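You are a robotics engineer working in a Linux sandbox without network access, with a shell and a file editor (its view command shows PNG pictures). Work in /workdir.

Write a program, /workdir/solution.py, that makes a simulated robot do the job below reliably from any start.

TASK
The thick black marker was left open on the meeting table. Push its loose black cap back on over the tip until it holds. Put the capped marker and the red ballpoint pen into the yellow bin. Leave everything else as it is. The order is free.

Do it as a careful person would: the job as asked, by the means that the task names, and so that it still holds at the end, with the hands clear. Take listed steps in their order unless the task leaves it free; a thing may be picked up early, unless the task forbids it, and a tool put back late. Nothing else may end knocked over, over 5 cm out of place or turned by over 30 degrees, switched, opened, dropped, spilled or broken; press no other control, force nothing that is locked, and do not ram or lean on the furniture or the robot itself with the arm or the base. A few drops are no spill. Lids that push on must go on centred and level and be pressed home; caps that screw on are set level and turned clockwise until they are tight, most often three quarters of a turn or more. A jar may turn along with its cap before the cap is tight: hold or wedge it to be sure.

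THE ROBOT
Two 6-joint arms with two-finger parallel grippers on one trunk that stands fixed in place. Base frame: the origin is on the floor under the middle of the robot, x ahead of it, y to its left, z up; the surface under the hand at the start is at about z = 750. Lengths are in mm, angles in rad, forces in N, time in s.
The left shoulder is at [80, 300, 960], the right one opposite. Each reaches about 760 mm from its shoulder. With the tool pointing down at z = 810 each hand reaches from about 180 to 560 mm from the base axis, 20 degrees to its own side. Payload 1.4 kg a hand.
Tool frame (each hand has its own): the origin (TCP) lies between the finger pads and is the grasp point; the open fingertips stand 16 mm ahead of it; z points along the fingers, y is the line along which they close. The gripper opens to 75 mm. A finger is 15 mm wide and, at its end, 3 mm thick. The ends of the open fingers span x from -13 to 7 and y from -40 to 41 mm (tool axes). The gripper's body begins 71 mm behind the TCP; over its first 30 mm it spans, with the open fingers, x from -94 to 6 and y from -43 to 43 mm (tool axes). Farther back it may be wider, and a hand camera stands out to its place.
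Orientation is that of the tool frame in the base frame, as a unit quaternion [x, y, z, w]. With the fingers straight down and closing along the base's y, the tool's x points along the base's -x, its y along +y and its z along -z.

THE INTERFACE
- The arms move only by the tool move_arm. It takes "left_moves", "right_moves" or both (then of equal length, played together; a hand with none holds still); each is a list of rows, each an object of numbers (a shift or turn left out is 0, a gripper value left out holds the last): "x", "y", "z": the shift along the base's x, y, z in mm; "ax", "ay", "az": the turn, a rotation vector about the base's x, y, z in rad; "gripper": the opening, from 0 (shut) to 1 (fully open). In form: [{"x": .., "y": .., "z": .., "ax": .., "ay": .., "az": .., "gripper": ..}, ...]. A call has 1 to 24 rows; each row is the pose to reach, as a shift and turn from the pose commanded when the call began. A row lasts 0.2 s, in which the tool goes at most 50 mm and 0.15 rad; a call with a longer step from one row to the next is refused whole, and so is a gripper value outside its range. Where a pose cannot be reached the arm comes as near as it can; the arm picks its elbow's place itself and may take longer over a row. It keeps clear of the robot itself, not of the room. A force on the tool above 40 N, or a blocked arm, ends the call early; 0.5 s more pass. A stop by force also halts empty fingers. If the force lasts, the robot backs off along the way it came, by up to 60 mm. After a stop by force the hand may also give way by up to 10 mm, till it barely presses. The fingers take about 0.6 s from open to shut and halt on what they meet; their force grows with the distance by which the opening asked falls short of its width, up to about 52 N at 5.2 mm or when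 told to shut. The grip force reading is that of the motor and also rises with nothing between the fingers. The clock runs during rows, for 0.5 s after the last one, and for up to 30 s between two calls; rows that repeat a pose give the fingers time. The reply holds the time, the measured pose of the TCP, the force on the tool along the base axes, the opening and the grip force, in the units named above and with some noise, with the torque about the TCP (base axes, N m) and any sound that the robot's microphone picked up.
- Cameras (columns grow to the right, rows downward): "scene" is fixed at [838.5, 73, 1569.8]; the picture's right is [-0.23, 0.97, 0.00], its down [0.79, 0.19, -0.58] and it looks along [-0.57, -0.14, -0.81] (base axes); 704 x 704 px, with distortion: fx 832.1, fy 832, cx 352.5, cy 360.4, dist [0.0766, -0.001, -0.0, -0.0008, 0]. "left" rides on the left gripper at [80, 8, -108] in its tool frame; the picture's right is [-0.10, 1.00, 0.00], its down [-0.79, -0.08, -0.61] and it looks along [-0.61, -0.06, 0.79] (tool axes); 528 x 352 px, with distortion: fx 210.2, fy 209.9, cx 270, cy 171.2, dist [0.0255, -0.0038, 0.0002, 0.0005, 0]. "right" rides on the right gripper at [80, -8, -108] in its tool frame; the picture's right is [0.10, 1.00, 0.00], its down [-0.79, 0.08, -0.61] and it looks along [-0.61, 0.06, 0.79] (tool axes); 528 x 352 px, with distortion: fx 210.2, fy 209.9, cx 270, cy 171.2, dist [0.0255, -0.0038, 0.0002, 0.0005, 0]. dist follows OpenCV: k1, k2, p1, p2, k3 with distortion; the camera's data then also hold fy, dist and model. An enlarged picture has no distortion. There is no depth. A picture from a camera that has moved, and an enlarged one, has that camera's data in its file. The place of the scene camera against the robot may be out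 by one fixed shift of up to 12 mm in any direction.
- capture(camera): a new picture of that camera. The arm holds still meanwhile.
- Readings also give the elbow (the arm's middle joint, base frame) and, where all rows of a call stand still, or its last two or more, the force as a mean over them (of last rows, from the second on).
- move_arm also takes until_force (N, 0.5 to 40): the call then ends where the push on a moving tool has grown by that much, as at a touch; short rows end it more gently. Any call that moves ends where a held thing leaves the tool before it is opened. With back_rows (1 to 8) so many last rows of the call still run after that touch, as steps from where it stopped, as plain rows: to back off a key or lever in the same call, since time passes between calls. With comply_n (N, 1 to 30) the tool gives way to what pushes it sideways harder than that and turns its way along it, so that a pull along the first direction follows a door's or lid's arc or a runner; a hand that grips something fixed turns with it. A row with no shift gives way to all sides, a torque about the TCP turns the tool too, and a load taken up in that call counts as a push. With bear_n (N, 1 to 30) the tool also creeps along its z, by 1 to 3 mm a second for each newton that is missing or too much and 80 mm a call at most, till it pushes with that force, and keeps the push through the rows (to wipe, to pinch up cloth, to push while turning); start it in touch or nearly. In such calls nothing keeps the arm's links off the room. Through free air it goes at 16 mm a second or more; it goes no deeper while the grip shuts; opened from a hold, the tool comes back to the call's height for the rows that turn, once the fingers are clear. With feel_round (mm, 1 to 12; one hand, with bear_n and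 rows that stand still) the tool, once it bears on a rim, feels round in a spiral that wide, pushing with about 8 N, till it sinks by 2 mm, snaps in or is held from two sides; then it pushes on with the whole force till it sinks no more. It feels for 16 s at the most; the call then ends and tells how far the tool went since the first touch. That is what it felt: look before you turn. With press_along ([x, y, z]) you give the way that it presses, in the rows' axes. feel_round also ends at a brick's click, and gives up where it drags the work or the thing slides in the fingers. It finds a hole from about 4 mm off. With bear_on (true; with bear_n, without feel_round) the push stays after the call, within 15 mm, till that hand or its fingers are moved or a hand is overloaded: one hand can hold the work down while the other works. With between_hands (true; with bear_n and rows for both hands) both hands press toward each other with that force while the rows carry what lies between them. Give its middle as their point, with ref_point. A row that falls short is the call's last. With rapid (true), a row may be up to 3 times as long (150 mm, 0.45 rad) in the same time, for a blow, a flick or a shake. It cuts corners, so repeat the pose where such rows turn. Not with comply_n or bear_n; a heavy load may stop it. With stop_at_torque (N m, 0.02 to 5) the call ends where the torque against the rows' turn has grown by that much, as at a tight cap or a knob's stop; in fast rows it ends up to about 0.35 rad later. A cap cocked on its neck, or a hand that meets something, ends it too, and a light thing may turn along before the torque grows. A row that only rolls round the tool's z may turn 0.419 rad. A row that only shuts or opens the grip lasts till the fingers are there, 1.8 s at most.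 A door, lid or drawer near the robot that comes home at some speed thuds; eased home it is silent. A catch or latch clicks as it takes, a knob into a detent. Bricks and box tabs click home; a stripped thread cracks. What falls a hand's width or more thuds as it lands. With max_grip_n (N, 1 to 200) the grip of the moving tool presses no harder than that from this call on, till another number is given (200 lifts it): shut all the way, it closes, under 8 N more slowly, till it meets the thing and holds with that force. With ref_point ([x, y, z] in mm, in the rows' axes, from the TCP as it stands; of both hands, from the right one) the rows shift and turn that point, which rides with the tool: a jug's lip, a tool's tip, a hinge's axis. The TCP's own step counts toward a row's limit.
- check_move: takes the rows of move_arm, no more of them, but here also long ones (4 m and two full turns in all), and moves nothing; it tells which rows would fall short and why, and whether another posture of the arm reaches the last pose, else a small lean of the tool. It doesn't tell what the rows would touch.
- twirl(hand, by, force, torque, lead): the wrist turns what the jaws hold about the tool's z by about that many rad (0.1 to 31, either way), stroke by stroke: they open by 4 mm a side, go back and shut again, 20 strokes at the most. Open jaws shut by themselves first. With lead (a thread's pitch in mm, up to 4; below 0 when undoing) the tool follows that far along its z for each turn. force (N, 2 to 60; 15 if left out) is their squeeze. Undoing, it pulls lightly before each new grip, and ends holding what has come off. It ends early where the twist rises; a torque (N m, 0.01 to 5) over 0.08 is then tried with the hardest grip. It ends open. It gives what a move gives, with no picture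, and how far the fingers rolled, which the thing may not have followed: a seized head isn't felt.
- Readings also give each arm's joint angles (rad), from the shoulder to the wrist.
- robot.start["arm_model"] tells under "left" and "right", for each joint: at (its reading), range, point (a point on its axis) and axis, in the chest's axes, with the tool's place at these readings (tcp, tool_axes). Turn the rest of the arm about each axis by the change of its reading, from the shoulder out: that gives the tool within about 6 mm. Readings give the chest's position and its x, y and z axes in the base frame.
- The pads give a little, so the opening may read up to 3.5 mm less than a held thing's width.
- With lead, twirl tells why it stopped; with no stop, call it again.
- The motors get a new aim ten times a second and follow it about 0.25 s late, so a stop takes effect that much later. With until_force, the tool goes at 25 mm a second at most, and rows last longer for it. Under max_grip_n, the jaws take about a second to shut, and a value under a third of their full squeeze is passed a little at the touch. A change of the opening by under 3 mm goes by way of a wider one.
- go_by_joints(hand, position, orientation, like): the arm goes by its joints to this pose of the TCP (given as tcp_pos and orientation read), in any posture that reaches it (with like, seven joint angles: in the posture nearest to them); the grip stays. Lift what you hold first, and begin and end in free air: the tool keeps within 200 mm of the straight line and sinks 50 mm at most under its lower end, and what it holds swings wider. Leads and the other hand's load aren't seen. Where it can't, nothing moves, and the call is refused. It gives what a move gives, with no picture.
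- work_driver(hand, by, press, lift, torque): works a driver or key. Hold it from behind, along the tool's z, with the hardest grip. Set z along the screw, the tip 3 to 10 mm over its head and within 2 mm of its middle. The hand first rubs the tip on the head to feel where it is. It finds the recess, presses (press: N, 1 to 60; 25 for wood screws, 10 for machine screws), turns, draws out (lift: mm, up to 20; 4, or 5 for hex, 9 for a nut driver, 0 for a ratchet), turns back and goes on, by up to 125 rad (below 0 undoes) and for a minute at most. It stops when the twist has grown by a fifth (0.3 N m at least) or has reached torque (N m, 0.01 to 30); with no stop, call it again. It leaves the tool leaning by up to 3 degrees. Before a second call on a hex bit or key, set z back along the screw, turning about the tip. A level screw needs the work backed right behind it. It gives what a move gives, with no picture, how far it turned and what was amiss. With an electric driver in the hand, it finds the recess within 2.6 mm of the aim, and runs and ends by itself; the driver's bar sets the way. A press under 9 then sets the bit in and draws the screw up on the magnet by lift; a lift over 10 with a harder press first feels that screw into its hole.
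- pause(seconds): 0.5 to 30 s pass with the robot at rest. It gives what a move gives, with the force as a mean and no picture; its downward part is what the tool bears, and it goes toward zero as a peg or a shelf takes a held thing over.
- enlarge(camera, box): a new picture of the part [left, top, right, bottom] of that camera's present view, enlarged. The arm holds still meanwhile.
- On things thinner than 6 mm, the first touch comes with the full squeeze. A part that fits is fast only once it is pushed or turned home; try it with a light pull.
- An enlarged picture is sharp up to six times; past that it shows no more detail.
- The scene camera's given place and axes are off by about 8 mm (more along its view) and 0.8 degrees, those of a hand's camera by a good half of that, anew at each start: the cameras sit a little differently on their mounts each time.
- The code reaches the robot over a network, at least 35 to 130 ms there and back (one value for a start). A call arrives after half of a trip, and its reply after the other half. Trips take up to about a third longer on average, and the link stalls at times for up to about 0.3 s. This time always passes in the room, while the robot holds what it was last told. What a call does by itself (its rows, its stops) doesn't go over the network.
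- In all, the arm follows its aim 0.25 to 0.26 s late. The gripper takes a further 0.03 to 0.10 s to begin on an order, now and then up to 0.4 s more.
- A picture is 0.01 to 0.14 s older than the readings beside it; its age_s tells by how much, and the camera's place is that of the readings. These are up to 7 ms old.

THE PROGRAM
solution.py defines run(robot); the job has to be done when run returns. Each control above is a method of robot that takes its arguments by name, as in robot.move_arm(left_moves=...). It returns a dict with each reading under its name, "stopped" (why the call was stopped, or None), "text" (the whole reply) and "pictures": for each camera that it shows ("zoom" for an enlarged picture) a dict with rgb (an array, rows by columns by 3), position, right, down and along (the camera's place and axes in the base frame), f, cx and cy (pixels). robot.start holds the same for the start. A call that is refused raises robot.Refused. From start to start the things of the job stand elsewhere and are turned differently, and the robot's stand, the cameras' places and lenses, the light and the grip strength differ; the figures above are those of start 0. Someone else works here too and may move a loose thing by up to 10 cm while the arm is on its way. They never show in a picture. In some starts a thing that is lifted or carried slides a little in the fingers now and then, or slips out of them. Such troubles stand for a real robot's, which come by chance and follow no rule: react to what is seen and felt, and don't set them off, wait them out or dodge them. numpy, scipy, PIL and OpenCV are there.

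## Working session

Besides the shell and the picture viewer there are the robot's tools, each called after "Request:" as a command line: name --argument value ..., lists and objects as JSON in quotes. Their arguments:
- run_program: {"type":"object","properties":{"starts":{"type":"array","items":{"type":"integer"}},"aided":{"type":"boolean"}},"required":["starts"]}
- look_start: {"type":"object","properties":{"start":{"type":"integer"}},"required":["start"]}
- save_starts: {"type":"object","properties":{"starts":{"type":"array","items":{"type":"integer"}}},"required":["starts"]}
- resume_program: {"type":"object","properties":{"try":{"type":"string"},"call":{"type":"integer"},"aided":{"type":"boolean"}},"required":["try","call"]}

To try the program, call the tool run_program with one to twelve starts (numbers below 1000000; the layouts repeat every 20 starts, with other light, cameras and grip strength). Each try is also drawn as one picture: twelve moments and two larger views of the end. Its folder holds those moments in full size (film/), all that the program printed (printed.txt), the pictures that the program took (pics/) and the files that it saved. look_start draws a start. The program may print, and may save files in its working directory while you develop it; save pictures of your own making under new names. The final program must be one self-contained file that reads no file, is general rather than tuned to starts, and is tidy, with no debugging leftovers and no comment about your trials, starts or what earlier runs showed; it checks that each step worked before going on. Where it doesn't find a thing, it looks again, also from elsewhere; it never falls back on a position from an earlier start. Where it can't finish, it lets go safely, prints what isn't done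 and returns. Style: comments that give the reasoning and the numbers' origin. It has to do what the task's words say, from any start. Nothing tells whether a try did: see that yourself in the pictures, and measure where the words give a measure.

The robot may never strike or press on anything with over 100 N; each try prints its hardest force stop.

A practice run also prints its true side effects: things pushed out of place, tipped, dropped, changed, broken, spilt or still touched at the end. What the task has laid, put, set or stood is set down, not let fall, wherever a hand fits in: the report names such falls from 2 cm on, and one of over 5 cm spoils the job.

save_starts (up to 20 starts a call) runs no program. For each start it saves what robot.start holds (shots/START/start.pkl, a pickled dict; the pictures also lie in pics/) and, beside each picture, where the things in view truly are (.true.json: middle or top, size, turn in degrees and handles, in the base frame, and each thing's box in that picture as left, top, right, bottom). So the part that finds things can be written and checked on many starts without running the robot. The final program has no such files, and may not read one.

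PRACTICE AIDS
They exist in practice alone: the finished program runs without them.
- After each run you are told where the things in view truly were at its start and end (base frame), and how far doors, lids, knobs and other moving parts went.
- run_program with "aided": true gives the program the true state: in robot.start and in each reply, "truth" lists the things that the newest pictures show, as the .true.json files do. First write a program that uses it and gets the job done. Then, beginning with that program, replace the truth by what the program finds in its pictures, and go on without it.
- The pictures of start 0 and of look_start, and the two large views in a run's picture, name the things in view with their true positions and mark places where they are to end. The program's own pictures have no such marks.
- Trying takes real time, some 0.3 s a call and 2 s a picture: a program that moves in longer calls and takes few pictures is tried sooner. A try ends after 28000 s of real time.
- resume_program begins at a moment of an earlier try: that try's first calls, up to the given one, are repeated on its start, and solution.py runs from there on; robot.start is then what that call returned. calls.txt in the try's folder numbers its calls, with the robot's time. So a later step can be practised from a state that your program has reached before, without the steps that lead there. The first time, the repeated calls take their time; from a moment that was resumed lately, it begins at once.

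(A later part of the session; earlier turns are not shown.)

```bash
cd /workdir; ls src dev runs; cat dev/build.sh; cat src/10_geometry.py src/20_shapes.py
```

```text
dev:
base.py
build.sh
dv.py
e1.py
e2.py
e3.py
e4.py
hx.py
sheet.py
sol.py
t1.py
t2.py
t3.py
t4.py
t5.py
t6.py
t7.py
t8.py

runs:
002_start0
003_start1
004_start1
005_start1
006_start4
006_start7

src:
10_geometry.py
20_shapes.py
30_vision.py
35_search.py
40_arms.py
cd /workdir; cat src/*.py > dev/sol.py
import itertools

import cv2
import numpy as np
from scipy.spatial.transform import Rotation

X, Y, Z = np.eye(3)
rad = np.radians
TABLE = 750.0  # height of the table top, as given


# ---------------------------------------------------------------- geometry

def unit(v):
    v = np.asarray(v, float)
    return v / np.maximum(np.linalg.norm(v, axis=-1, keepdims=True), 1e-9)


def turn(w):
    """The rotation matrix of a rotation vector, or a stack of them."""
    w = np.asarray(w, float)
    return cv2.Rodrigues(w.reshape(3, 1))[0] if w.ndim == 1 else Rotation.from_rotvec(w).as_matrix()


def turn_about(axis, angle):
    return turn(np.asarray(angle, float)[..., None] * axis)


def rotate(R, v):
    return (R @ np.asarray(v, float)[..., None])[..., 0]


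def turn_vector(R):
    return Rotation.from_matrix(R).as_rotvec()


def turn_onto(a, b):
    """The smallest rotation that takes direction a onto direction b."""
    return turn(unit(np.cross(a, b)) * np.arctan2(np.linalg.norm(np.cross(a, b)), np.dot(a, b)))


def level(heading):
    return np.stack([np.cos(heading), np.sin(heading), 0.0 * heading], -1)


def heading_of(v):
    return np.arctan2(v[..., 1], v[..., 0])


def wrap(angle):
    return (angle + np.pi) % (2 * np.pi) - np.pi


def across(v, axis):
    """The part of v that is square to the unit vector axis."""
    return v - axis * np.dot(v, axis)


def lattice(*axes):
    return np.array(list(itertools.product(*axes)), float)


def box(xs, ys, zs):
    return lattice(xs, ys, zs)


def span(half, step):
    n = int(round(half / step))
    return np.arange(-n, n + 1) * step


class Pose:
    """A rigid placement, or a stack of them. Calling it maps points; a * b chains two."""

    def __init__(self, p=(0, 0, 0), R=None):
        self.p = np.array(p, float)
        self.R = np.eye(3) if R is None else np.array(R, float)
        if self.p.ndim > 1 or self.R.ndim > 2:
            stack = np.broadcast_shapes(self.p.shape[:-1], self.R.shape[:-2])
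            self.p, self.R = np.broadcast_to(self.p, stack + (3,)), np.broadcast_to(self.R, stack + (3, 3))

    def __call__(self, points):
        points = np.asarray(points, float)
        return points @ self.R.swapaxes(-1, -2) + (self.p[..., None, :] if points.ndim > 1 else self.p)

    def __mul__(self, other):
        return Pose(self.p + rotate(self.R, other.p), self.R @ other.R)

    def __getitem__(self, index):
        return Pose(self.p[index], self.R[index])

    def inverse(self):
        back = self.R.swapaxes(-1, -2)
        return Pose(-rotate(back, self.p), back)

    def shifted(self, d):
        return Pose(self.p + d, self.R)

    def turned(self, R, about):
        return Pose(about + rotate(R, self.p - about), R @ self.R)

    def toward(self, other, share):
        w = turn_vector(other.R @ self.R.T)
        return Pose(self.p + share * (other.p - self.p), turn(share * w) @ self.R)

    def off(self, other):
        """Distance (mm) and angle (rad) to another pose."""
        return np.linalg.norm(other.p - self.p), np.linalg.norm(turn_vector(other.R @ self.R.T))

    @property
    def axis(self):
        """Pens, marker and cap have their length along their own x."""
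        return self.R[..., 0]


def pose_along(p, axis, side):
    """A pose with its x along axis and its y as near to side as can be."""
    x = unit(axis)
    y = unit(across(np.asarray(side, float), x))
    return Pose(p, np.column_stack([x, y, np.cross(x, y)]))


def stack(poses):
    return Pose([pose.p for pose in poses], [pose.R for pose in poses])


def angle_about(axis, a, b):
    """The angle from a to b, seen along axis."""
    return np.arctan2(np.cross(a, b) @ axis, (a * b).sum(-1) - (a @ axis) * (b @ axis))


# ---------------------------------------------------------------- shapes
# Sizes (mm) are measured in enlarged pictures. Each shape is a list of convex parts.

def lathe(*profile):
    """The corners of a round convex part along x, from (x, radius) pairs."""
    a = np.arange(24) * np.pi / 12
    return np.vstack([np.column_stack([np.full(24, x), r * np.cos(a), r * np.sin(a)]) for x, r in profile])


class Shape:
    def __init__(self, colour, parts, blank=(), rings=(), ends=(0, 0), radius=0.0):
        self.colour = colour  # what sets it off from the table
        self.parts = list(parts)
        self.blank = list(blank)  # parts whose own outline cannot be relied on
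        self.rings = rings  # (x, way to the bright side) of the label's borders
        self.ends, self.radius = ends, radius


# Marker: x runs from the butt (-68) to the nib (68); the barrel ends in a shoulder at x = 33.
SHOULDER, NIB = 33.0, 68.0
BARREL = [lathe((-68, 7.0), (-67, 7.7), (-50.5, 7.7)), lathe((-5.9, 8.4), (SHOULDER, 8.4))]
LABEL = dict(blank=[lathe((-50.5, 8.4), (-5.9, 8.4))], rings=((-48.8, 1), (-5.9, -1)))
POINT = [lathe((SHOULDER, 6.6), (47.5, 6.6), (56, 3.7)), lathe((56, 3.7), (60, 3.3)),
         lathe((60, 2.4), (63.5, 2.4), (NIB, 1.0))]
MARKER = Shape("black", BARREL + POINT, ends=(-68, NIB), radius=8.4, **LABEL)
# Cap: x runs from the closed end (-21) to the mouth (21); its clip lies on its +y side.
MOUTH = 21.0
CAP_BODY = lathe((-21, 7.6), (-19, 8.5), (-16, 9), (MOUTH, 9))
CAP_CLIP = box((-13, 16.5), (10.7, 11.9), (-2, 2))
CAP = Shape("black", [CAP_BODY], ends=(-21, MOUTH), radius=9.0)
CAP_WITH_CLIP = Shape("black", [CAP_BODY, CAP_CLIP], ends=CAP.ends, radius=9.0)
# Seated, the cap's mouth rests on the shoulder.
CAPPED = Shape("black", BARREL + [CAP_BODY * [-1, 1, 1] + (SHOULDER + MOUTH) * X],
               ends=(-68, SHOULDER + 2 * MOUTH), radius=8.4, **LABEL)
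# Pen: x runs from the button to the tip.
PEN = Shape("red", [lathe((-65, 4.6), (13, 5.0), (47, 5.2), (65, 1.8)), lathe((-74, 2.8), (-65, 2.8))],
            ends=(-74, 65), radius=5.0)
# Bin: x runs toward its low front, z up from the table.
BIN = Shape("yellow", [
    np.vstack([box((-101, 90), (-74, 74), (0,)), box((-101, 79), (-76, 76), (97,)), box((116,), (-76, 76), (47,))]),
    box((-107, 79), (-80, 80), (97, 110)), box((-120, -107), (-78, 78), (107, 110)),
    np.vstack([box((79,), (-80, 80), (97, 110)), box((120,), (-80, 80), (47, 53))])])

# The hand, in tool axes. A finger's y is counted outward from its pad.
FINGER_EDGE = np.array([[4.8, 16.1, -29.9], [5.1, 7.8, -10.4], [5.3, 3.0, 15.8], [5.9, 1.8, 16.0],
                        [4.5, 0, 16.9], [-8.1, 0, 15.8], [-31.8, 0, -18.6]])  # as its own camera sees it
FINGER = [np.vstack([FINGER_EDGE[1:6], [[-9, 3, 16], [5, 0, -10.4], [-26, 0, -10.4], [-26, 4, -10.4]]]),
          np.array([[5, 0, -10.4], [5.1, 7.8, -10.4], [-26, 0, -10.4], [-26, 4, -10.4], [5, 0, -71],
                    [5, 30, -60], [5, 30, -71], [-70, 0, -50], [-94, 0, -62], [-94, 12, -71]])]
PALM = [box((-94, 7), (-46, 46), (-92, -62)), box((-100, -12), (-34, 34), (-230, -92))]
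CAMERA_AT = {"left": np.array([80, 8, -108.0]), "right": np.array([80, -8, -108.0])}
CAMERA_AXES = {"left": [[-0.0978, 0.9952, 0], [-0.7870, -0.0773, -0.6121], [-0.6092, -0.0599, 0.7908]],
               "right": [[0.0978, 0.9952, 0], [-0.7870, 0.0773, -0.6121], [-0.6092, 0.0599, 0.7908]]}


def finger_points(points, gap, side):
    return (points + Y * gap / 2) * [1, side, 1]


def hand_parts(gap):
    return [finger_points(part, gap, side) for part in FINGER for side in (-1, 1)] + PALM
```

```bash
cd /workdir; cat src/30_vision.py src/35_search.py
```

```text
# ---------------------------------------------------------------- pictures

def sample(image, uv):
    """Bilinear values of a picture at any array of pixel places."""
    flat = uv.reshape(-1, 2).astype(np.float32)
    flat = np.pad(flat, ((0, -len(flat) % 1024), (0, 0))).reshape(-1, 1024, 2)
    out = cv2.remap(image, flat, None, cv2.INTER_LINEAR, borderMode=cv2.BORDER_REPLICATE)
    count = uv.size // 2
    return out.reshape(flat.shape[0] * 1024, -1)[:count].reshape(uv.shape[:-1] + (-1,))


class View:
    """A picture with its camera. The camera's pose may be off by a turn about pivot."""

    def __init__(self, picture, position=None, axes=None, pivot=None):
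        self.rgb = np.asarray(picture["rgb"], np.float32)
        self.position = np.array(picture["position"] if position is None else position, float)
        self.axes = np.array([picture[k] for k in ("right", "down", "along")] if axes is None else axes, float)
        self.f = np.array([picture["f"], picture.get("fy", picture["f"])], float)
        self.centre = np.array([picture["cx"], picture["cy"]], float)
        self.k = np.array(picture.get("dist", (0, 0))[:2], float)
        self.pivot = self.position if pivot is None else pivot
        self.free = np.ones(self.rgb.shape[:2], np.uint8)  # pixels that nothing known hides
        self.free[[0, 1, -2, -1]] = self.free[:, [0, 1, -2, -1]] = 0
        self.layers = {}

    def depth(self, points):
        return (points - self.position) @ self.axes[2]

    def project(self, points):
        q = (np.asarray(points, float) - self.position) @ self.axes.T
        xy = q[..., :2] / np.maximum(q[..., 2:], 5.0)
        r2 = np.minimum((xy ** 2).sum(-1, keepdims=True), 3.0)  # the lens model ends outside the picture
        return self.centre + self.f * xy * (1 + self.k[0] * r2 + self.k[1] * r2 ** 2)

    def rays(self, uv):
        xy = seen = (np.asarray(uv, float) - self.centre) / self.f
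        for _ in range(5):
            r2 = (xy ** 2).sum(-1, keepdims=True)
            xy = seen / (1 + self.k[0] * r2 + self.k[1] * r2 ** 2)
        return unit(xy @ self.axes[:2] + self.axes[2])

    def on_plane(self, uv, z):
        d = self.rays(uv)
        return self.position + d * (z - self.position[2]) / np.minimum(d[..., 2:], -1e-3)

    def scale(self, point):
        """Pixels per mm at a point."""
        return self.f[0] / max(self.depth(point), 30.0)

    def hide(self, parts, margin):
        """Leave out the pixels that these convex parts cover, and margin mm round them."""
        for part in parts:
            if self.depth(part).max() > 20:
                hull = cv2.convexHull(np.clip(self.project(part), -8000, 8000).astype(np.int32))
                cv2.fillConvexPoly(self.free, hull, 0)
                cv2.polylines(self.free, [hull], True, 0, int(2 * margin * self.scale(part.mean(0))) + 1)

    def shows(self, uv):
        h, w = self.free.shape
        return self.free[np.clip(np.rint(uv[..., 1]), 0, h - 1).astype(int),
                         np.clip(np.rint(uv[..., 0]), 0, w - 1).astype(int)] > 0

    def layer(self, colour, blur):
        """Ratios and logarithms of the colours, which the light changes little."""
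        key = colour, max(0.5, round(blur * 2) / 2)
        if key not in self.layers:
            r, g, b = cv2.split(cv2.GaussianBlur(self.rgb, (0, 0), key[1]))
            if colour == "black":  # brightness, and two hues for where the black plastic shines
                image = cv2.merge([np.log(np.maximum(np.maximum(r, g), b) + 8),
                                   1.5 * np.log((g + 20) / (r + 20)), 0.7 * np.log((b + 20) / (g + 20))])
            elif colour == "red":  # the brown floor has more green than blue, the pen has not
                image = 2 * (r - np.maximum(g, b) - 1.5 * np.maximum(g - b, 0)) / (r + g + b + 20)
                image = np.maximum(image, 0)
            else:
                image = np.maximum(3 * (np.minimum(r, 1.3 * g) - b) / (r + g + b + 20) - 0.3, 0)
            self.layers[key] = image
        return self.layers[key]

    def contrast(self, colour, inside, outside, blur):
        """How much the pairs of pixels look like a thing of that colour before something else."""
        image = self.layer(colour, blur)
        d = sample(image, outside) - sample(image, inside)
        if colour != "black":
            return np.maximum(-d[..., 0], 0)
        brighter = np.maximum(d[..., 0], -0.25 * d[..., 0])
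        return np.sqrt(brighter ** 2 + d[..., 1] ** 2 + d[..., 2] ** 2)

    def edge(self, colour, uv, normal, reach):
        return self.contrast(colour, uv - reach * normal, uv + reach * normal, reach / 1.5)


def outline(view, shape, pose, spacing):
    """Points (own axes) about spacing mm apart on a shape's outline, and their outward normals in the picture."""
    parts = shape.parts + shape.blank
    pixels = [view.project(pose(part)) for part in parts]
    hulls = [cv2.convexHull(uv.astype(np.float32), returnPoints=False).ravel() for uv in pixels]
    sides = []
    for uv, hull in zip(pixels, hulls):
        d = np.roll(uv[hull], -1, axis=0) - uv[hull]
        sides.append((uv[hull], unit(np.column_stack([d[:, 1], -d[:, 0]])), np.linalg.norm(d, axis=1)))
    step = spacing * view.scale(pose.p)
    points, normals = [], []
    for i, part in enumerate(shape.parts):
        corners, (_, normal, length) = part[hulls[i]], sides[i]
        run = np.r_[0, np.cumsum(length)]
        at = np.arange(step / 2, run[-1], max(step, run[-1] / 400))
        k = np.minimum(np.searchsorted(run, at) - 1, len(length) - 1)
        share = ((at - run[k]) / np.maximum(length[k], 1e-9))[:, None]
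        P = corners[k] + share * (np.roll(corners, -1, axis=0)[k] - corners[k])
        probe = view.project(pose(P)) + 0.3 * step * normal[k]
        keep = view.depth(pose(P)) > 20
        for j, (start, n, _) in enumerate(sides):
            if j != i:
                keep &= (probe @ n.T - (start * n).sum(1)).max(1) > 0
        points.append(P[keep])
        normals.append(normal[k][keep])
    facing = pose.inverse()(view.position)
    for x, way in shape.rings:
        a = np.arctan2(facing[2], facing[1]) + span(0.7, spacing / shape.radius / 2)
        P = np.column_stack([np.full(len(a), x), shape.radius * np.cos(a), shape.radius * np.sin(a)])
        points.append(P)
        normals.append(unit(view.project(pose(P + way * X)) - view.project(pose(P))))
    return np.vstack(points), np.vstack(normals)


class Fit:
    """A shape laid over a picture: score is the mean strength of its outline (0 to 1), seen the share in view."""

    def __init__(self, values, pose, score, seen):
        self.values, self.pose, self.score, self.seen = values, pose, score, seen


def fit(view, colour, trace, place, start, sigma, shifts, coarse, tries=3):
    """Find the values for which an outline lies best on the picture's edges.

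    place(values) gives the pose and trace(pose) the outline; sigma tells how far each value may stray
    from start. The shifts from start are tried first, with edges blurred to coarse mm. The best few are
    then drawn to the nearest edges by least squares, searching ever closer round the outline.
    """
    start, sigma = np.array(start, float), np.array(sigma, float)
    nudge = np.minimum(sigma, 1.0) * 1e-2
    scale = view.scale(place(start).p)
    fine = max(1.3, 0.12 * coarse * scale)

    def slopes(values, points):
        here = place(values)(points)
        return here, np.array([(place(values + d)(points) - here) / d.sum() for d in np.diag(nudge)])

    def rate(uv, normals, reach):
        shown = view.shows(uv)
        strength = np.tanh(view.edge(colour, uv, normals, reach) / 0.35) * shown
        return strength.sum(-1) / np.maximum(shown.sum(-1), 1), shown.mean(-1)

    points, normals = trace(place(start))
    if len(points) < 8:
        return None
    few = slice(None, None, max(1, len(points) // 90))
    here, slope = slopes(start, points[few])
    score, seen = rate(view.project(here + np.tensordot(shifts, slope, 1)), normals[few], max(1.3, coarse * scale))
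    # What is hidden counts as a weak edge, so that a sliver in view cannot win.
    merit = score * seen + 0.3 * (1 - seen) - 0.01 * ((shifts / sigma) ** 2).sum(1)
    best, best_merit = None, -np.inf
    for _ in range(tries):
        top = merit.argmax()
        if merit[top] == -np.inf:
            break
        values = start + shifts[top]
        merit[np.abs(np.tensordot(shifts - shifts[top], slope[:, ::6], 1)).max((1, 2)) < 2.5 * coarse] = -np.inf
        for search in np.array([1.5, 1.0, 0.7, 0.5, 0.35, 0.25]) * coarse * scale + 1.0:
            points, normals = trace(place(values))
            here, lean = slopes(values, points)
            uv = view.project(here)
            along = np.linspace(-search, search, 17)
            strength = view.edge(colour, uv[:, None] + along[:, None] * normals[:, None], normals[:, None],
                                 max(fine, search / 4))
            peak = np.clip((strength * np.exp(-0.35 * (along / search) ** 2)).argmax(1), 1, 15)
            a, b, c = (strength[np.arange(len(uv)), peak + d] for d in (-1, 0, 1))
            miss = along[peak] + np.clip((c - a) / np.maximum(4 * b - 2 * a - 2 * c, 1e-6), -1, 1) * search / 8
            trust = np.tanh(b / 0.35) ** 2 * view.shows(uv)
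            J = ((view.project(here + lean * nudge[:, None, None]) - uv) * normals).sum(-1).T / nudge
            change = np.zeros(len(start))
            for _ in range(4):
                # Neighbouring points err alike, so each counts as if it were some pixels unsure.
                weight = trust / (1 + ((miss - J @ change) / (0.35 * search)) ** 2) ** 2 / (1.5 * fine) ** 2
                change = np.linalg.solve((J.T * weight) @ J + np.diag(sigma ** -2),
                                         J.T @ (weight * miss) - (values - start) / sigma ** 2)
            values = values + change
        pose = place(values)
        points, normals = trace(pose)
        score, seen = rate(view.project(pose(points)), normals, 1.5 * fine)
        total = score * seen + 0.3 * (1 - seen) - 0.01 * (((values - start) / sigma) ** 2).sum()
        if total > best_merit:
            best, best_merit = Fit(values, pose, float(score), float(seen)), total
    return best


def fit_camera_shift(view, gap):
    """How far the fingers lie from where a hand's camera (view in tool axes) expects them."""
    points, ahead = [], []
    for side in (-1, 1):
        corners = finger_points(FINGER_EDGE, gap, side)[::side]
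        for a, b in zip(corners[:-1], corners[1:]):
            for share in np.linspace(0.1, 0.9, 8):
                points.append(a + share * (b - a))
                ahead.append(points[-1] + 0.01 * (b - a))
    points, ahead = np.array(points), np.array(ahead)

    def trace(pose):
        d = view.project(pose(ahead)) - view.project(pose(points))
        return points, unit(np.column_stack([-d[:, 1], d[:, 0]]))

    # The mounts are given as off by about 4.5 mm; the search spans more than twice that.
    shifts = lattice(span(10, 1), span(10, 1), span(12, 3)) @ view.axes
    return fit(view, "black", trace, Pose, np.zeros(3), [6, 6, 6], shifts, 1.2)


# ---------------------------------------------------------------- finding things on the table

UPRIGHT = pose_along((0, 0, 0), -Z, X).R  # the cap on its mouth, with its clip toward the heading
WORK_AREA = (150, 780), (-520, 520)  # x and y within which an arm can pick a thing up


def resting(shape, x, y, heading, standing=False):
    """The pose of a shape that lies, or stands, on the table."""
    height = TABLE + (MOUTH if standing else shape.radius)
    return Pose(np.stack(np.broadcast_arrays(x, y, height), -1),
                turn_about(Z, heading) @ (UPRIGHT if standing else np.eye(3)))


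def is_standing(pose):
    return abs(pose.axis[2]) > 0.7


def fit_on_table(view, shape, guess, slack, swing, coarse, tilt=(0, 0), tilt_sigma=0.01, tries=3):
    """Fit a shape near its guessed pose, within slack mm and swing rad. The result's pose is the level one."""
    def level_pose(v):
        return Pose(guess.p + v[:3], turn(v[3] * Z) @ guess.R)

    def place(v):  # to a camera that is tilted against its reading, the table seems tilted
        return level_pose(v).turned(turn((v[4], v[5], 0)), view.pivot)

    reach = max(abs(shape.ends[0]), 20) if shape.radius else 120
    shifts = lattice(span(slack, coarse), span(slack, coarse), [0], span(swing, 1.5 * coarse / reach), [0], [0])
    # A hand's height reads up to 7 mm off.
    sigma = [2 * slack, 2 * slack, 4, max(2 * swing, 1e-3), tilt_sigma, tilt_sigma]
    found = fit(view, shape.colour, lambda pose: outline(view, shape, pose, reach / 40 + 0.5), place,
                [0, 0, 0, 0, *tilt], sigma, shifts, coarse, tries)
    if found:
        found.seeming, found.pose = found.pose, level_pose(found.values)
    return found


def rod_merits(view, shape, poses):
    """A quick test of many poses of a round thing: does it stand out along both sides and at both ends?"""
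    sight = unit(poses.p - view.position)
    side = unit(np.cross(poses.axis, sight))[:, None]
    ahead = np.cross(sight[:, None], side)  # the way its axis runs in the picture
    cos = np.abs((poses.axis * sight).sum(-1))[:, None, None]
    low, high = shape.ends
    stations = np.r_[-59, np.linspace(2, high - 22, 5)] if shape.rings else np.linspace(low + 6, high - 6, 6)
    blur = 1.3 * view.scale(np.median(poses.p, 0))

    def test(inside, *outsides):
        inside, outsides = view.project(inside), [view.project(o) for o in outsides]
        strength = np.min([view.contrast(shape.colour, inside, o, blur) for o in outsides], 0)
        shown = np.all([view.shows(uv) for uv in [inside] + outsides], 0)
        return np.where(shown, np.tanh(strength / 0.4), 0.3).mean(1)

    middle = poses(stations[:, None] * X)
    merit = test(middle, middle + side * (shape.radius + 5), middle - side * (shape.radius + 5))
    beyond = ahead * np.sign((ahead[:, 0] * poses.axis).sum(-1))[:, None, None] * (6 + shape.radius * cos)
    ends = test(poses([(low + 5) * X, (high - 7) * X]), poses([low * X, high * X]) + beyond * [[-1], [1]])
    if shape.rings:  # the white label between the black parts
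        return 0.45 * merit + 0.2 * ends + 0.35 * test(poses([-59 * X, 3 * X]), poses([-42 * X, -12 * X]),
                                                       poses([-34 * X, -22 * X]))
    return 0.6 * merit + 0.4 * ends


def spot(view, shape, tilt=(0, 0), tilt_sigma=0.01, near=None):
    """All that looks like this shape on the table (within near = (place, mm), if given), the best first."""
    image = view.layer(shape.colour, 1.0)
    if shape.colour == "black":  # dark against what lies round it
        size = int(30 * view.f[0] / (view.position[2] - TABLE)) | 1
        dark = np.ascontiguousarray(image[..., 0])
        image = cv2.morphologyEx(dark, cv2.MORPH_CLOSE, np.ones((size, size), np.uint8)) - dark
    pixels = np.argwhere((image > 0.3) & (view.free > 0))[:, ::-1]
    guesses = []
    for standing in (False, True) if shape is CAP else (False,):
        height = resting(shape, 0, 0, 0, standing).p[2]
        seeds = np.unique(np.rint(view.on_plane(pixels, height)[:, :2] / 3.5) * 3.5, axis=0)
        seeds = seeds[np.all([(seeds[:, i] > lo) & (seeds[:, i] < hi) for i, (lo, hi) in enumerate(WORK_AREA)], 0)]
        if near is not None:
            seeds = seeds[np.linalg.norm(seeds - near[0][:2], axis=1) < near[1]]
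        if not len(seeds):
            continue
        seeds = seeds[::len(seeds) // 4000 + 1]
        headings = [0.0] if standing else np.arange(12) * np.pi / 12 if shape is CAP else np.arange(60) * np.pi / 30
        # A seed on the marker is taken as the middle of its black barrel.
        tried = [resting(shape, *seeds.T, h, standing) * Pose(-15 * X * bool(shape.rings)) for h in headings]
        merits = np.array([rod_merits(view, shape, poses) for poses in tried])
        for _ in range(3):
            h, k = np.unravel_index(merits.argmax(), merits.shape)
            if merits[h, k] < 0.5:
                break
            guesses.append((merits[h, k], tried[h][k]))
            merits[:, np.linalg.norm(seeds - seeds[k], axis=1) < 0.6 * shape.ends[1] + 10] = 0
    found = []
    for merit, guess in guesses:
        coarse = max(2.0, 1.3 / view.scale(guess.p))
        swing = 0 if is_standing(guess) else 0.25 if shape is CAP else 0.06
        result = fit_on_table(view, shape, guess, 6 if shape is CAP else 12, swing, coarse, tilt, tilt_sigma, 1)
        if result and result.seen > 0.45:
            result.score = (result.score + merit) / 2
            found.append(result)
    return sorted(found, key=lambda result: -result.score)


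def spot_bin(view, tilt=(0, 0), tilt_sigma=0.01):
    """The bin: first the pose whose shadow best covers the yellow patch, then its outline."""
    yellow = ((view.layer("yellow", 1.0) > 0.35) & (view.free > 0)).astype(np.uint8)
    yellow = cv2.morphologyEx(yellow, cv2.MORPH_OPEN, np.ones((7, 7), np.uint8))  # pencils are too thin
    pixels = np.argwhere(yellow)[::7, ::-1]
    if len(pixels) < 200:
        return None
    middle = np.median(view.on_plane(pixels, TABLE + 55), 0)
    patch, free = yellow[::4, ::4] > 0, view.free[::4, ::4] > 0
    corners = np.vstack(BIN.parts)

    def overlaps(places):
        out = []
        for uv in view.project(resting(BIN, *places.T)(corners)) / 4:
            shadow = np.zeros(patch.shape, np.uint8)
            cv2.fillConvexPoly(shadow, cv2.convexHull(np.rint(np.clip(uv, -2000, 2000)).astype(np.int32)), 1)
            shadow = (shadow > 0) & free
            out.append((shadow & patch).sum() / (shadow | patch).sum())
        return np.array(out)

    places = lattice(middle[0] + span(75, 25), middle[1] + span(75, 25), np.arange(24) * np.pi / 12)
    first = places[overlaps(places).argmax()]
    best = None
    for quarter in range(4):  # turned by a quarter or a half, the bin looks much the same
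        place = first + [0, 0, quarter * np.pi / 2]
        for step in (12, 5):
            places = place + lattice(span(2 * step, step), span(2 * step, step), span(step / 60, step / 120))
            place = places[overlaps(places).argmax()]
        found = fit_on_table(view, BIN, resting(BIN, *place), 10, 0.05, 5.0, tilt, tilt_sigma, 1)
        if found and found.seen > 0.25 and (best is None or found.score > best.score):
            best = found
    return best


def spot_clutter(view):
    """Places on the table where something small lies: what differs from the median of its surroundings."""
    size = int(40 * view.f[0] / (view.position[2] - TABLE)) | 1
    picture = cv2.GaussianBlur(view.rgb, (0, 0), 1.0)
    ground = cv2.medianBlur(picture.astype(np.uint8), size).astype(np.float32)
    odd = np.abs(np.log((picture + 10) / (ground + 10))).max(2) > 0.4
    yellow = cv2.morphologyEx((view.layer("yellow", 1.0) > 0.2).astype(np.uint8), cv2.MORPH_OPEN, np.ones((7, 7)))
    pixels = np.argwhere(odd & (view.free > 0) & (cv2.dilate(yellow, np.ones((11, 11))) == 0))[:, ::-1]
    places = np.unique(np.rint(view.on_plane(pixels, TABLE + 4) / 10) * 10, axis=0)
    return places[np.all([(places[:, i] > lo) & (places[:, i] < hi) for i, (lo, hi) in enumerate(WORK_AREA)], 0)]
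```

```bash
cd /workdir; cat src/40_arms.py; cat dev/dv.py dev/sheet.py dev/t8.py
```

```text
# ---------------------------------------------------------------- the arms and the room round them

MOVING_JOINTS = [0, 1, 3, 4, 5, 6]  # the third of the seven readings is a stand-in
OTHER = {"left": "right", "right": "left"}
SIDE = {"left": 1, "right": -1}
PLATE = box((-40, 178), (-420, 420), (825, 893))  # what the arms stand on, measured in the scene pictures
COLUMN = box((-35, 75), (-45, 45), (893, 1700))


class Arm:
    """Kinematics from the given arm model: a swivel, three parallel hinges, a side hinge and a roll."""

    def __init__(self, model, chest):
        self.at = np.array(model["at"])[MOVING_JOINTS]
        self.range = np.array(model["range"])[MOVING_JOINTS]
        self.axes = unit(np.array(model["axis"])[MOVING_JOINTS])
        self.points = np.array(model["point"])[MOVING_JOINTS] + chest
        self.tool = Pose(np.array(model["tcp"]) + chest,
                         Rotation.from_matrix(np.array(model["tool_axes"]).T).as_matrix())
        # The last two axes meet in the wrist.
        self.wrist = self.points[5] + self.axes[5] * ((self.points[4] - self.points[5]) @ self.axes[5])

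    def forward(self, joints):
        pose = Pose()
        for axis, point, angle in zip(self.axes, self.points, np.moveaxis(joints - self.at, -1, 0)):
            pose = pose * Pose().turned(turn_about(axis, angle), point)
        return pose * self.tool

    def solve(self, tool):
        """For tool poses: the joints, how far (rad) they stay from their limits, and balls that cover the arm."""
        swivel_axis, hinge, _, _, side_axis, roll_axis = self.axes
        foot, shoulder, elbow, knuckle, housing, _ = self.points
        wrist = tool(self.tool.inverse()(self.wrist))
        swivel = angle_about(swivel_axis, self.wrist - foot, wrist - foot)
        back = turn_about(swivel_axis, -swivel)
        rest = back @ tool.R @ self.tool.R.T
        pointing = rotate(rest, roll_axis)
        zero = np.arctan2(hinge @ roll_axis, hinge @ np.cross(side_axis, roll_axis))
        way = np.sign(np.cos(zero))
        side = way * (np.arcsin(np.clip(pointing @ hinge, -1, 1)) - np.arcsin(hinge @ roll_axis))
        side_turn = turn_about(side_axis, side)
        pitch = angle_about(hinge, rotate(side_turn, roll_axis), pointing)
        pitch_turn = turn_about(hinge, pitch)
        roll = angle_about(roll_axis, side_axis, rotate((pitch_turn @ side_turn).swapaxes(-1, -2) @ rest, side_axis))
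        goal = foot + rotate(back, wrist - foot) - rotate(pitch_turn, self.wrist - knuckle) - shoulder
        upper, fore = elbow - shoulder, knuckle - elbow
        a, b, c = np.linalg.norm(upper), np.linalg.norm(fore), np.linalg.norm(goal, axis=-1)
        bend = np.arccos(np.clip((c * c - a * a - b * b) / (2 * a * b), -1, 1)) - angle_about(hinge, upper, fore)
        lift = angle_about(hinge, upper + rotate(turn_about(hinge, bend), fore), goal)
        joints = self.at + wrap(np.stack([swivel, lift, bend, pitch - lift - bend, side, roll], -1))
        spare = np.minimum(joints - self.range[:, 0], self.range[:, 1] - joints).min(-1)
        spare = np.minimum(spare, (a + b - c) / 80)  # near full stretch, count 8 mm of reach as 0.1 rad
        elbow_now = shoulder + rotate(turn_about(hinge, lift), upper)
        centres = [shoulder + 0 * goal, (shoulder + elbow_now) / 2]
        centres += [elbow_now + share * (shoulder + goal - elbow_now) for share in (0, 0.25, 0.5, 0.75, 1)]
        centres.append(shoulder + goal + rotate(pitch_turn, housing - knuckle))
        centres = np.stack(centres, -2) - foot
        return joints, spare, foot + centres @ back


ARM_RADII = np.array([60, 50, 55, 45, 45, 45, 50, 44.0])


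def hand_balls(hand, gap):
    """Balls (x, y, z, radius; tool axes) that cover a hand. The first eight are the fingertips."""
    tips = [[x, y, z, 1.5] for x, y, z in ((5, 1.5, 14.5), (-9, 1.5, 14.5), (2, 3, 0), (-17, 2, 0))]
    finger = [[0, 5, -15, 5], [-28, 3, -15, 3], [0, 11, -30, 6], [-40, 3, -28, 4], [0, 18, -45, 7],
              [-58, 4, -42, 4], [0, 25, -62, 7], [-30, 12, -45, 6], [-88, 7, -62, 6], [-45, 18, -62, 7]]
    balls = [[x, side * (y + gap / 2), z, r] for x, y, z, r in tips + finger for side in (-1, 1)]
    balls += [[x, y, -80, 11] for x in np.linspace(-85, -3, 5) for y in np.linspace(-35, 35, 5)]
    balls += [[-44, 0, z, 33] for z in (-110, -135, -160)] + [[-88, 0, -112, 18]]
    camera = CAMERA_AT[hand] + [6, 0, -10]
    balls += [[*(camera + share * ([-20, 0, -125] - camera)), r] for share, r in ((0, 22), (0.3, 10), (0.5, 10), (0.7, 10))]
    return np.array(balls, float)


def thing_balls(shape):
    xs = np.linspace(shape.ends[0] + 5, shape.ends[1] - 5, 7)
    return np.column_stack([xs, 0 * xs, 0 * xs, 0 * xs + shape.radius])


def box_distance(points, corners):
    return np.linalg.norm(np.maximum(np.maximum(corners.min(0) - points, points - corners.max(0)), 0), axis=-1)


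def bin_distance(points, bin_pose, enter):
    """Distance to the bin, which counts as solid unless the hand is to enter it. Overhangs reach the table."""
    x, y, z = np.moveaxis((points - bin_pose.p) @ bin_pose.R, -1, 0)
    top = np.maximum(z - 110, 0.81 * (x - 79) + 0.58 * (z - 110))  # the sides slope down to the low front
    gaps = np.stack([np.maximum(-120 - x, x - 120), np.abs(y) - 80, top])
    outside = np.linalg.norm(np.maximum(gaps, 0), axis=0) + np.minimum(gaps.max(0), 0)
    if not enter:
        return outside
    front = np.where(z < 60, 0.85 * (83 + 0.6 * np.maximum(z, 0) - x), np.hypot(116 - x, z - 55) * np.sign(116 - x))
    return np.maximum(outside, np.minimum(np.minimum(x + 101, 72 - np.abs(y)), front))


def in_bin(point, bin_pose):
    x, y, _ = bin_pose.inverse()(point)
    return -103 < x < 110 and abs(y) < 75


def hand_over(heading, lean=0.0, tip=0.0):
    """Tool axes with the camera's side toward heading. Lean swings the fingers that way, tip swings them sideways."""
    down = np.diag([1.0, -1.0, -1.0])
    return turn_about(Z, heading) @ turn_about(X, tip) @ turn_about(Y, -np.asarray(lean)) @ down
from sol import *
import pickle,glob,json
def G(im,gm=0.55): return np.ascontiguousarray((255*(np.asarray(im)/255.)**gm).astype(np.uint8))
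def draw(im,view,shape,pose,col=(255,0,0),sp=1.5):
    P,n=outline(view,shape,pose,sp); uv=view.project(pose(P))
    for u,ok in zip(uv,view.shows(uv)):
        if abs(u).max()<5000: cv2.circle(im,(int(round(u[0])),int(round(u[1]))),0 if im.shape[1]<600 and view.scale(pose.p)<3 else 1,col if ok else (0,0,255),-1)
def save(ims,cols,w=None,out='/workdir/pics/a.png'):
    w=w or ims[0].shape[1]; ims=[cv2.resize(i,(w,int(i.shape[0]*w/i.shape[1])),interpolation=cv2.INTER_AREA) for i in ims]; rows=[]
    for k in range(0,len(ims),cols):
        r=ims[k:k+cols]; h=max(i.shape[0] for i in r); R=np.zeros((h,w*cols,3),np.uint8)
        for j,i in enumerate(r): R[:i.shape[0],j*w:(j+1)*w]=i
        rows.append(R)
    cv2.imwrite(out,np.vstack(rows)[...,::-1])
def loadpic(f):
    p=json.load(open(f[:-4]+'.json')); p['rgb']=cv2.imread(f)[...,::-1]; return p
def toolpose(pic,h):
    A=np.array([pic[k] for k in ('right','down','along')]); R=Rotation.from_matrix(A.T@np.array(CAMERA_AXES[h])).as_matrix()
    return Pose(np.array(pic['position'])-R@CAMERA_AT[h],R)
import sys,glob,os
from PIL import Image,ImageDraw
def sheet(files,out,cols=3,w=528,gamma=0.55):
    ims=[Image.open(f).convert('RGB') for f in files]
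    ims=[im.resize((w,int(im.height*w/im.width))).point(lambda v:int(255*(v/255)**gamma)) for im in ims]
    rows=[ims[i:i+cols] for i in range(0,len(ims),cols)]
    H=sum(max(i.height for i in r) for r in rows); S=Image.new('RGB',(w*cols,H)); y=0;k=0
    for r in rows:
        for j,im in enumerate(r):
            ImageDraw.Draw(im).text((3,3),os.path.basename(files[k]),fill=(255,255,0)); S.paste(im,(j*w,y)); k+=1
        y+=max(i.height for i in r)
    S.save(out)
if __name__=='__main__':
    run=glob.glob(f'/workdir/runs/{sys.argv[1]}*')[0]; cols=int(sys.argv[2]); w=int(sys.argv[3])
    fs=sorted(glob.glob(run+'/pics/*.png'))
    if len(sys.argv)>4: fs=[f for n in sys.argv[4:] for f in fs if int(os.path.basename(f)[:3])==int(n)]
    sheet(fs,'/workdir/pics/a.png',cols,w)
from dv import *
import time
s=pickle.load(open('../shots/0/start.pkl','rb'))
for h in('left','right'):
    A=Arm(s['arm_model'][h],np.array(s['chest position'])); rng=np.random.default_rng(0)
    q=A.at+rng.uniform(-.5,.5,(2000,6))*[2,1,2,1,2,4]; t=time.time(); T=A.forward(q); j,sp,B=A.solve(T); print(h,np.abs(j-q).max(0).round(4),time.time()-t,B.shape, A.solve(A.tool)[2].round().tolist()[-3:])
print(hand_over(np.pi,0.3).round(2).tolist())
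TR={'permanent marker':MARKER,'marker cap':CAP}
ims=[]
for i in range(20):
    s=pickle.load(open(f'../shots/{i}/start.pkl','rb')); th={}
    for c in('scene','left','right'):
        for t in json.load(open(f'../shots/{i}/pics/000_{c}.true.json'))['things']:
            if t['centre'][1]<500: th[t['name']]=t
    arms={h:Arm(s['arm_model'][h],np.array(s['chest position'])) for h in OTHER}
    for c in('scene','right') if i%2 else ('scene','left'):
        v=View(s['pictures'][c]); v.hide([PLATE,COLUMN],15); t0=time.time()
        for h in OTHER:
            T=arms[h].tool
            v.hide([T(p) for p in hand_parts(75)],4 if h==c else 15)
        out=[]; im=G(v.rgb)
        f=spot_bin(v,tilt_sigma=.01 if c=='scene' else .05)
        if f: out.append('B %s %d %.2f %.2f'%((f.pose.p[:2]-th['parts bin']['centre'][:2]).round().astype(int),np.degrees(wrap(heading_of(f.pose.axis)-rad(th['parts bin']['yaw']))),f.score,f.seen))
        for nm,sh in(('permanent marker',MARKER),('ballpoint pen',PEN),('marker cap',CAP)):
            fs=spot(v,sh)
            out.append(nm[0]+':'+' '.join('%d/%s/%.2f'%(np.linalg.norm(f.pose.p[:2]-th[nm]['centre'][:2]),'S' if is_standing(f.pose) else int(np.degrees(heading_of(f.pose.axis))),f.score) for f in fs[:3 if sh is CAP else 2]))
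            if sh is MARKER and fs and fs[0].score>.7: v.hide([fs[0].seeming(p) for p in sh.parts+sh.blank],3)
        print(i,c[0],' | '.join(out),'%.1fs'%(time.time()-t0))
```

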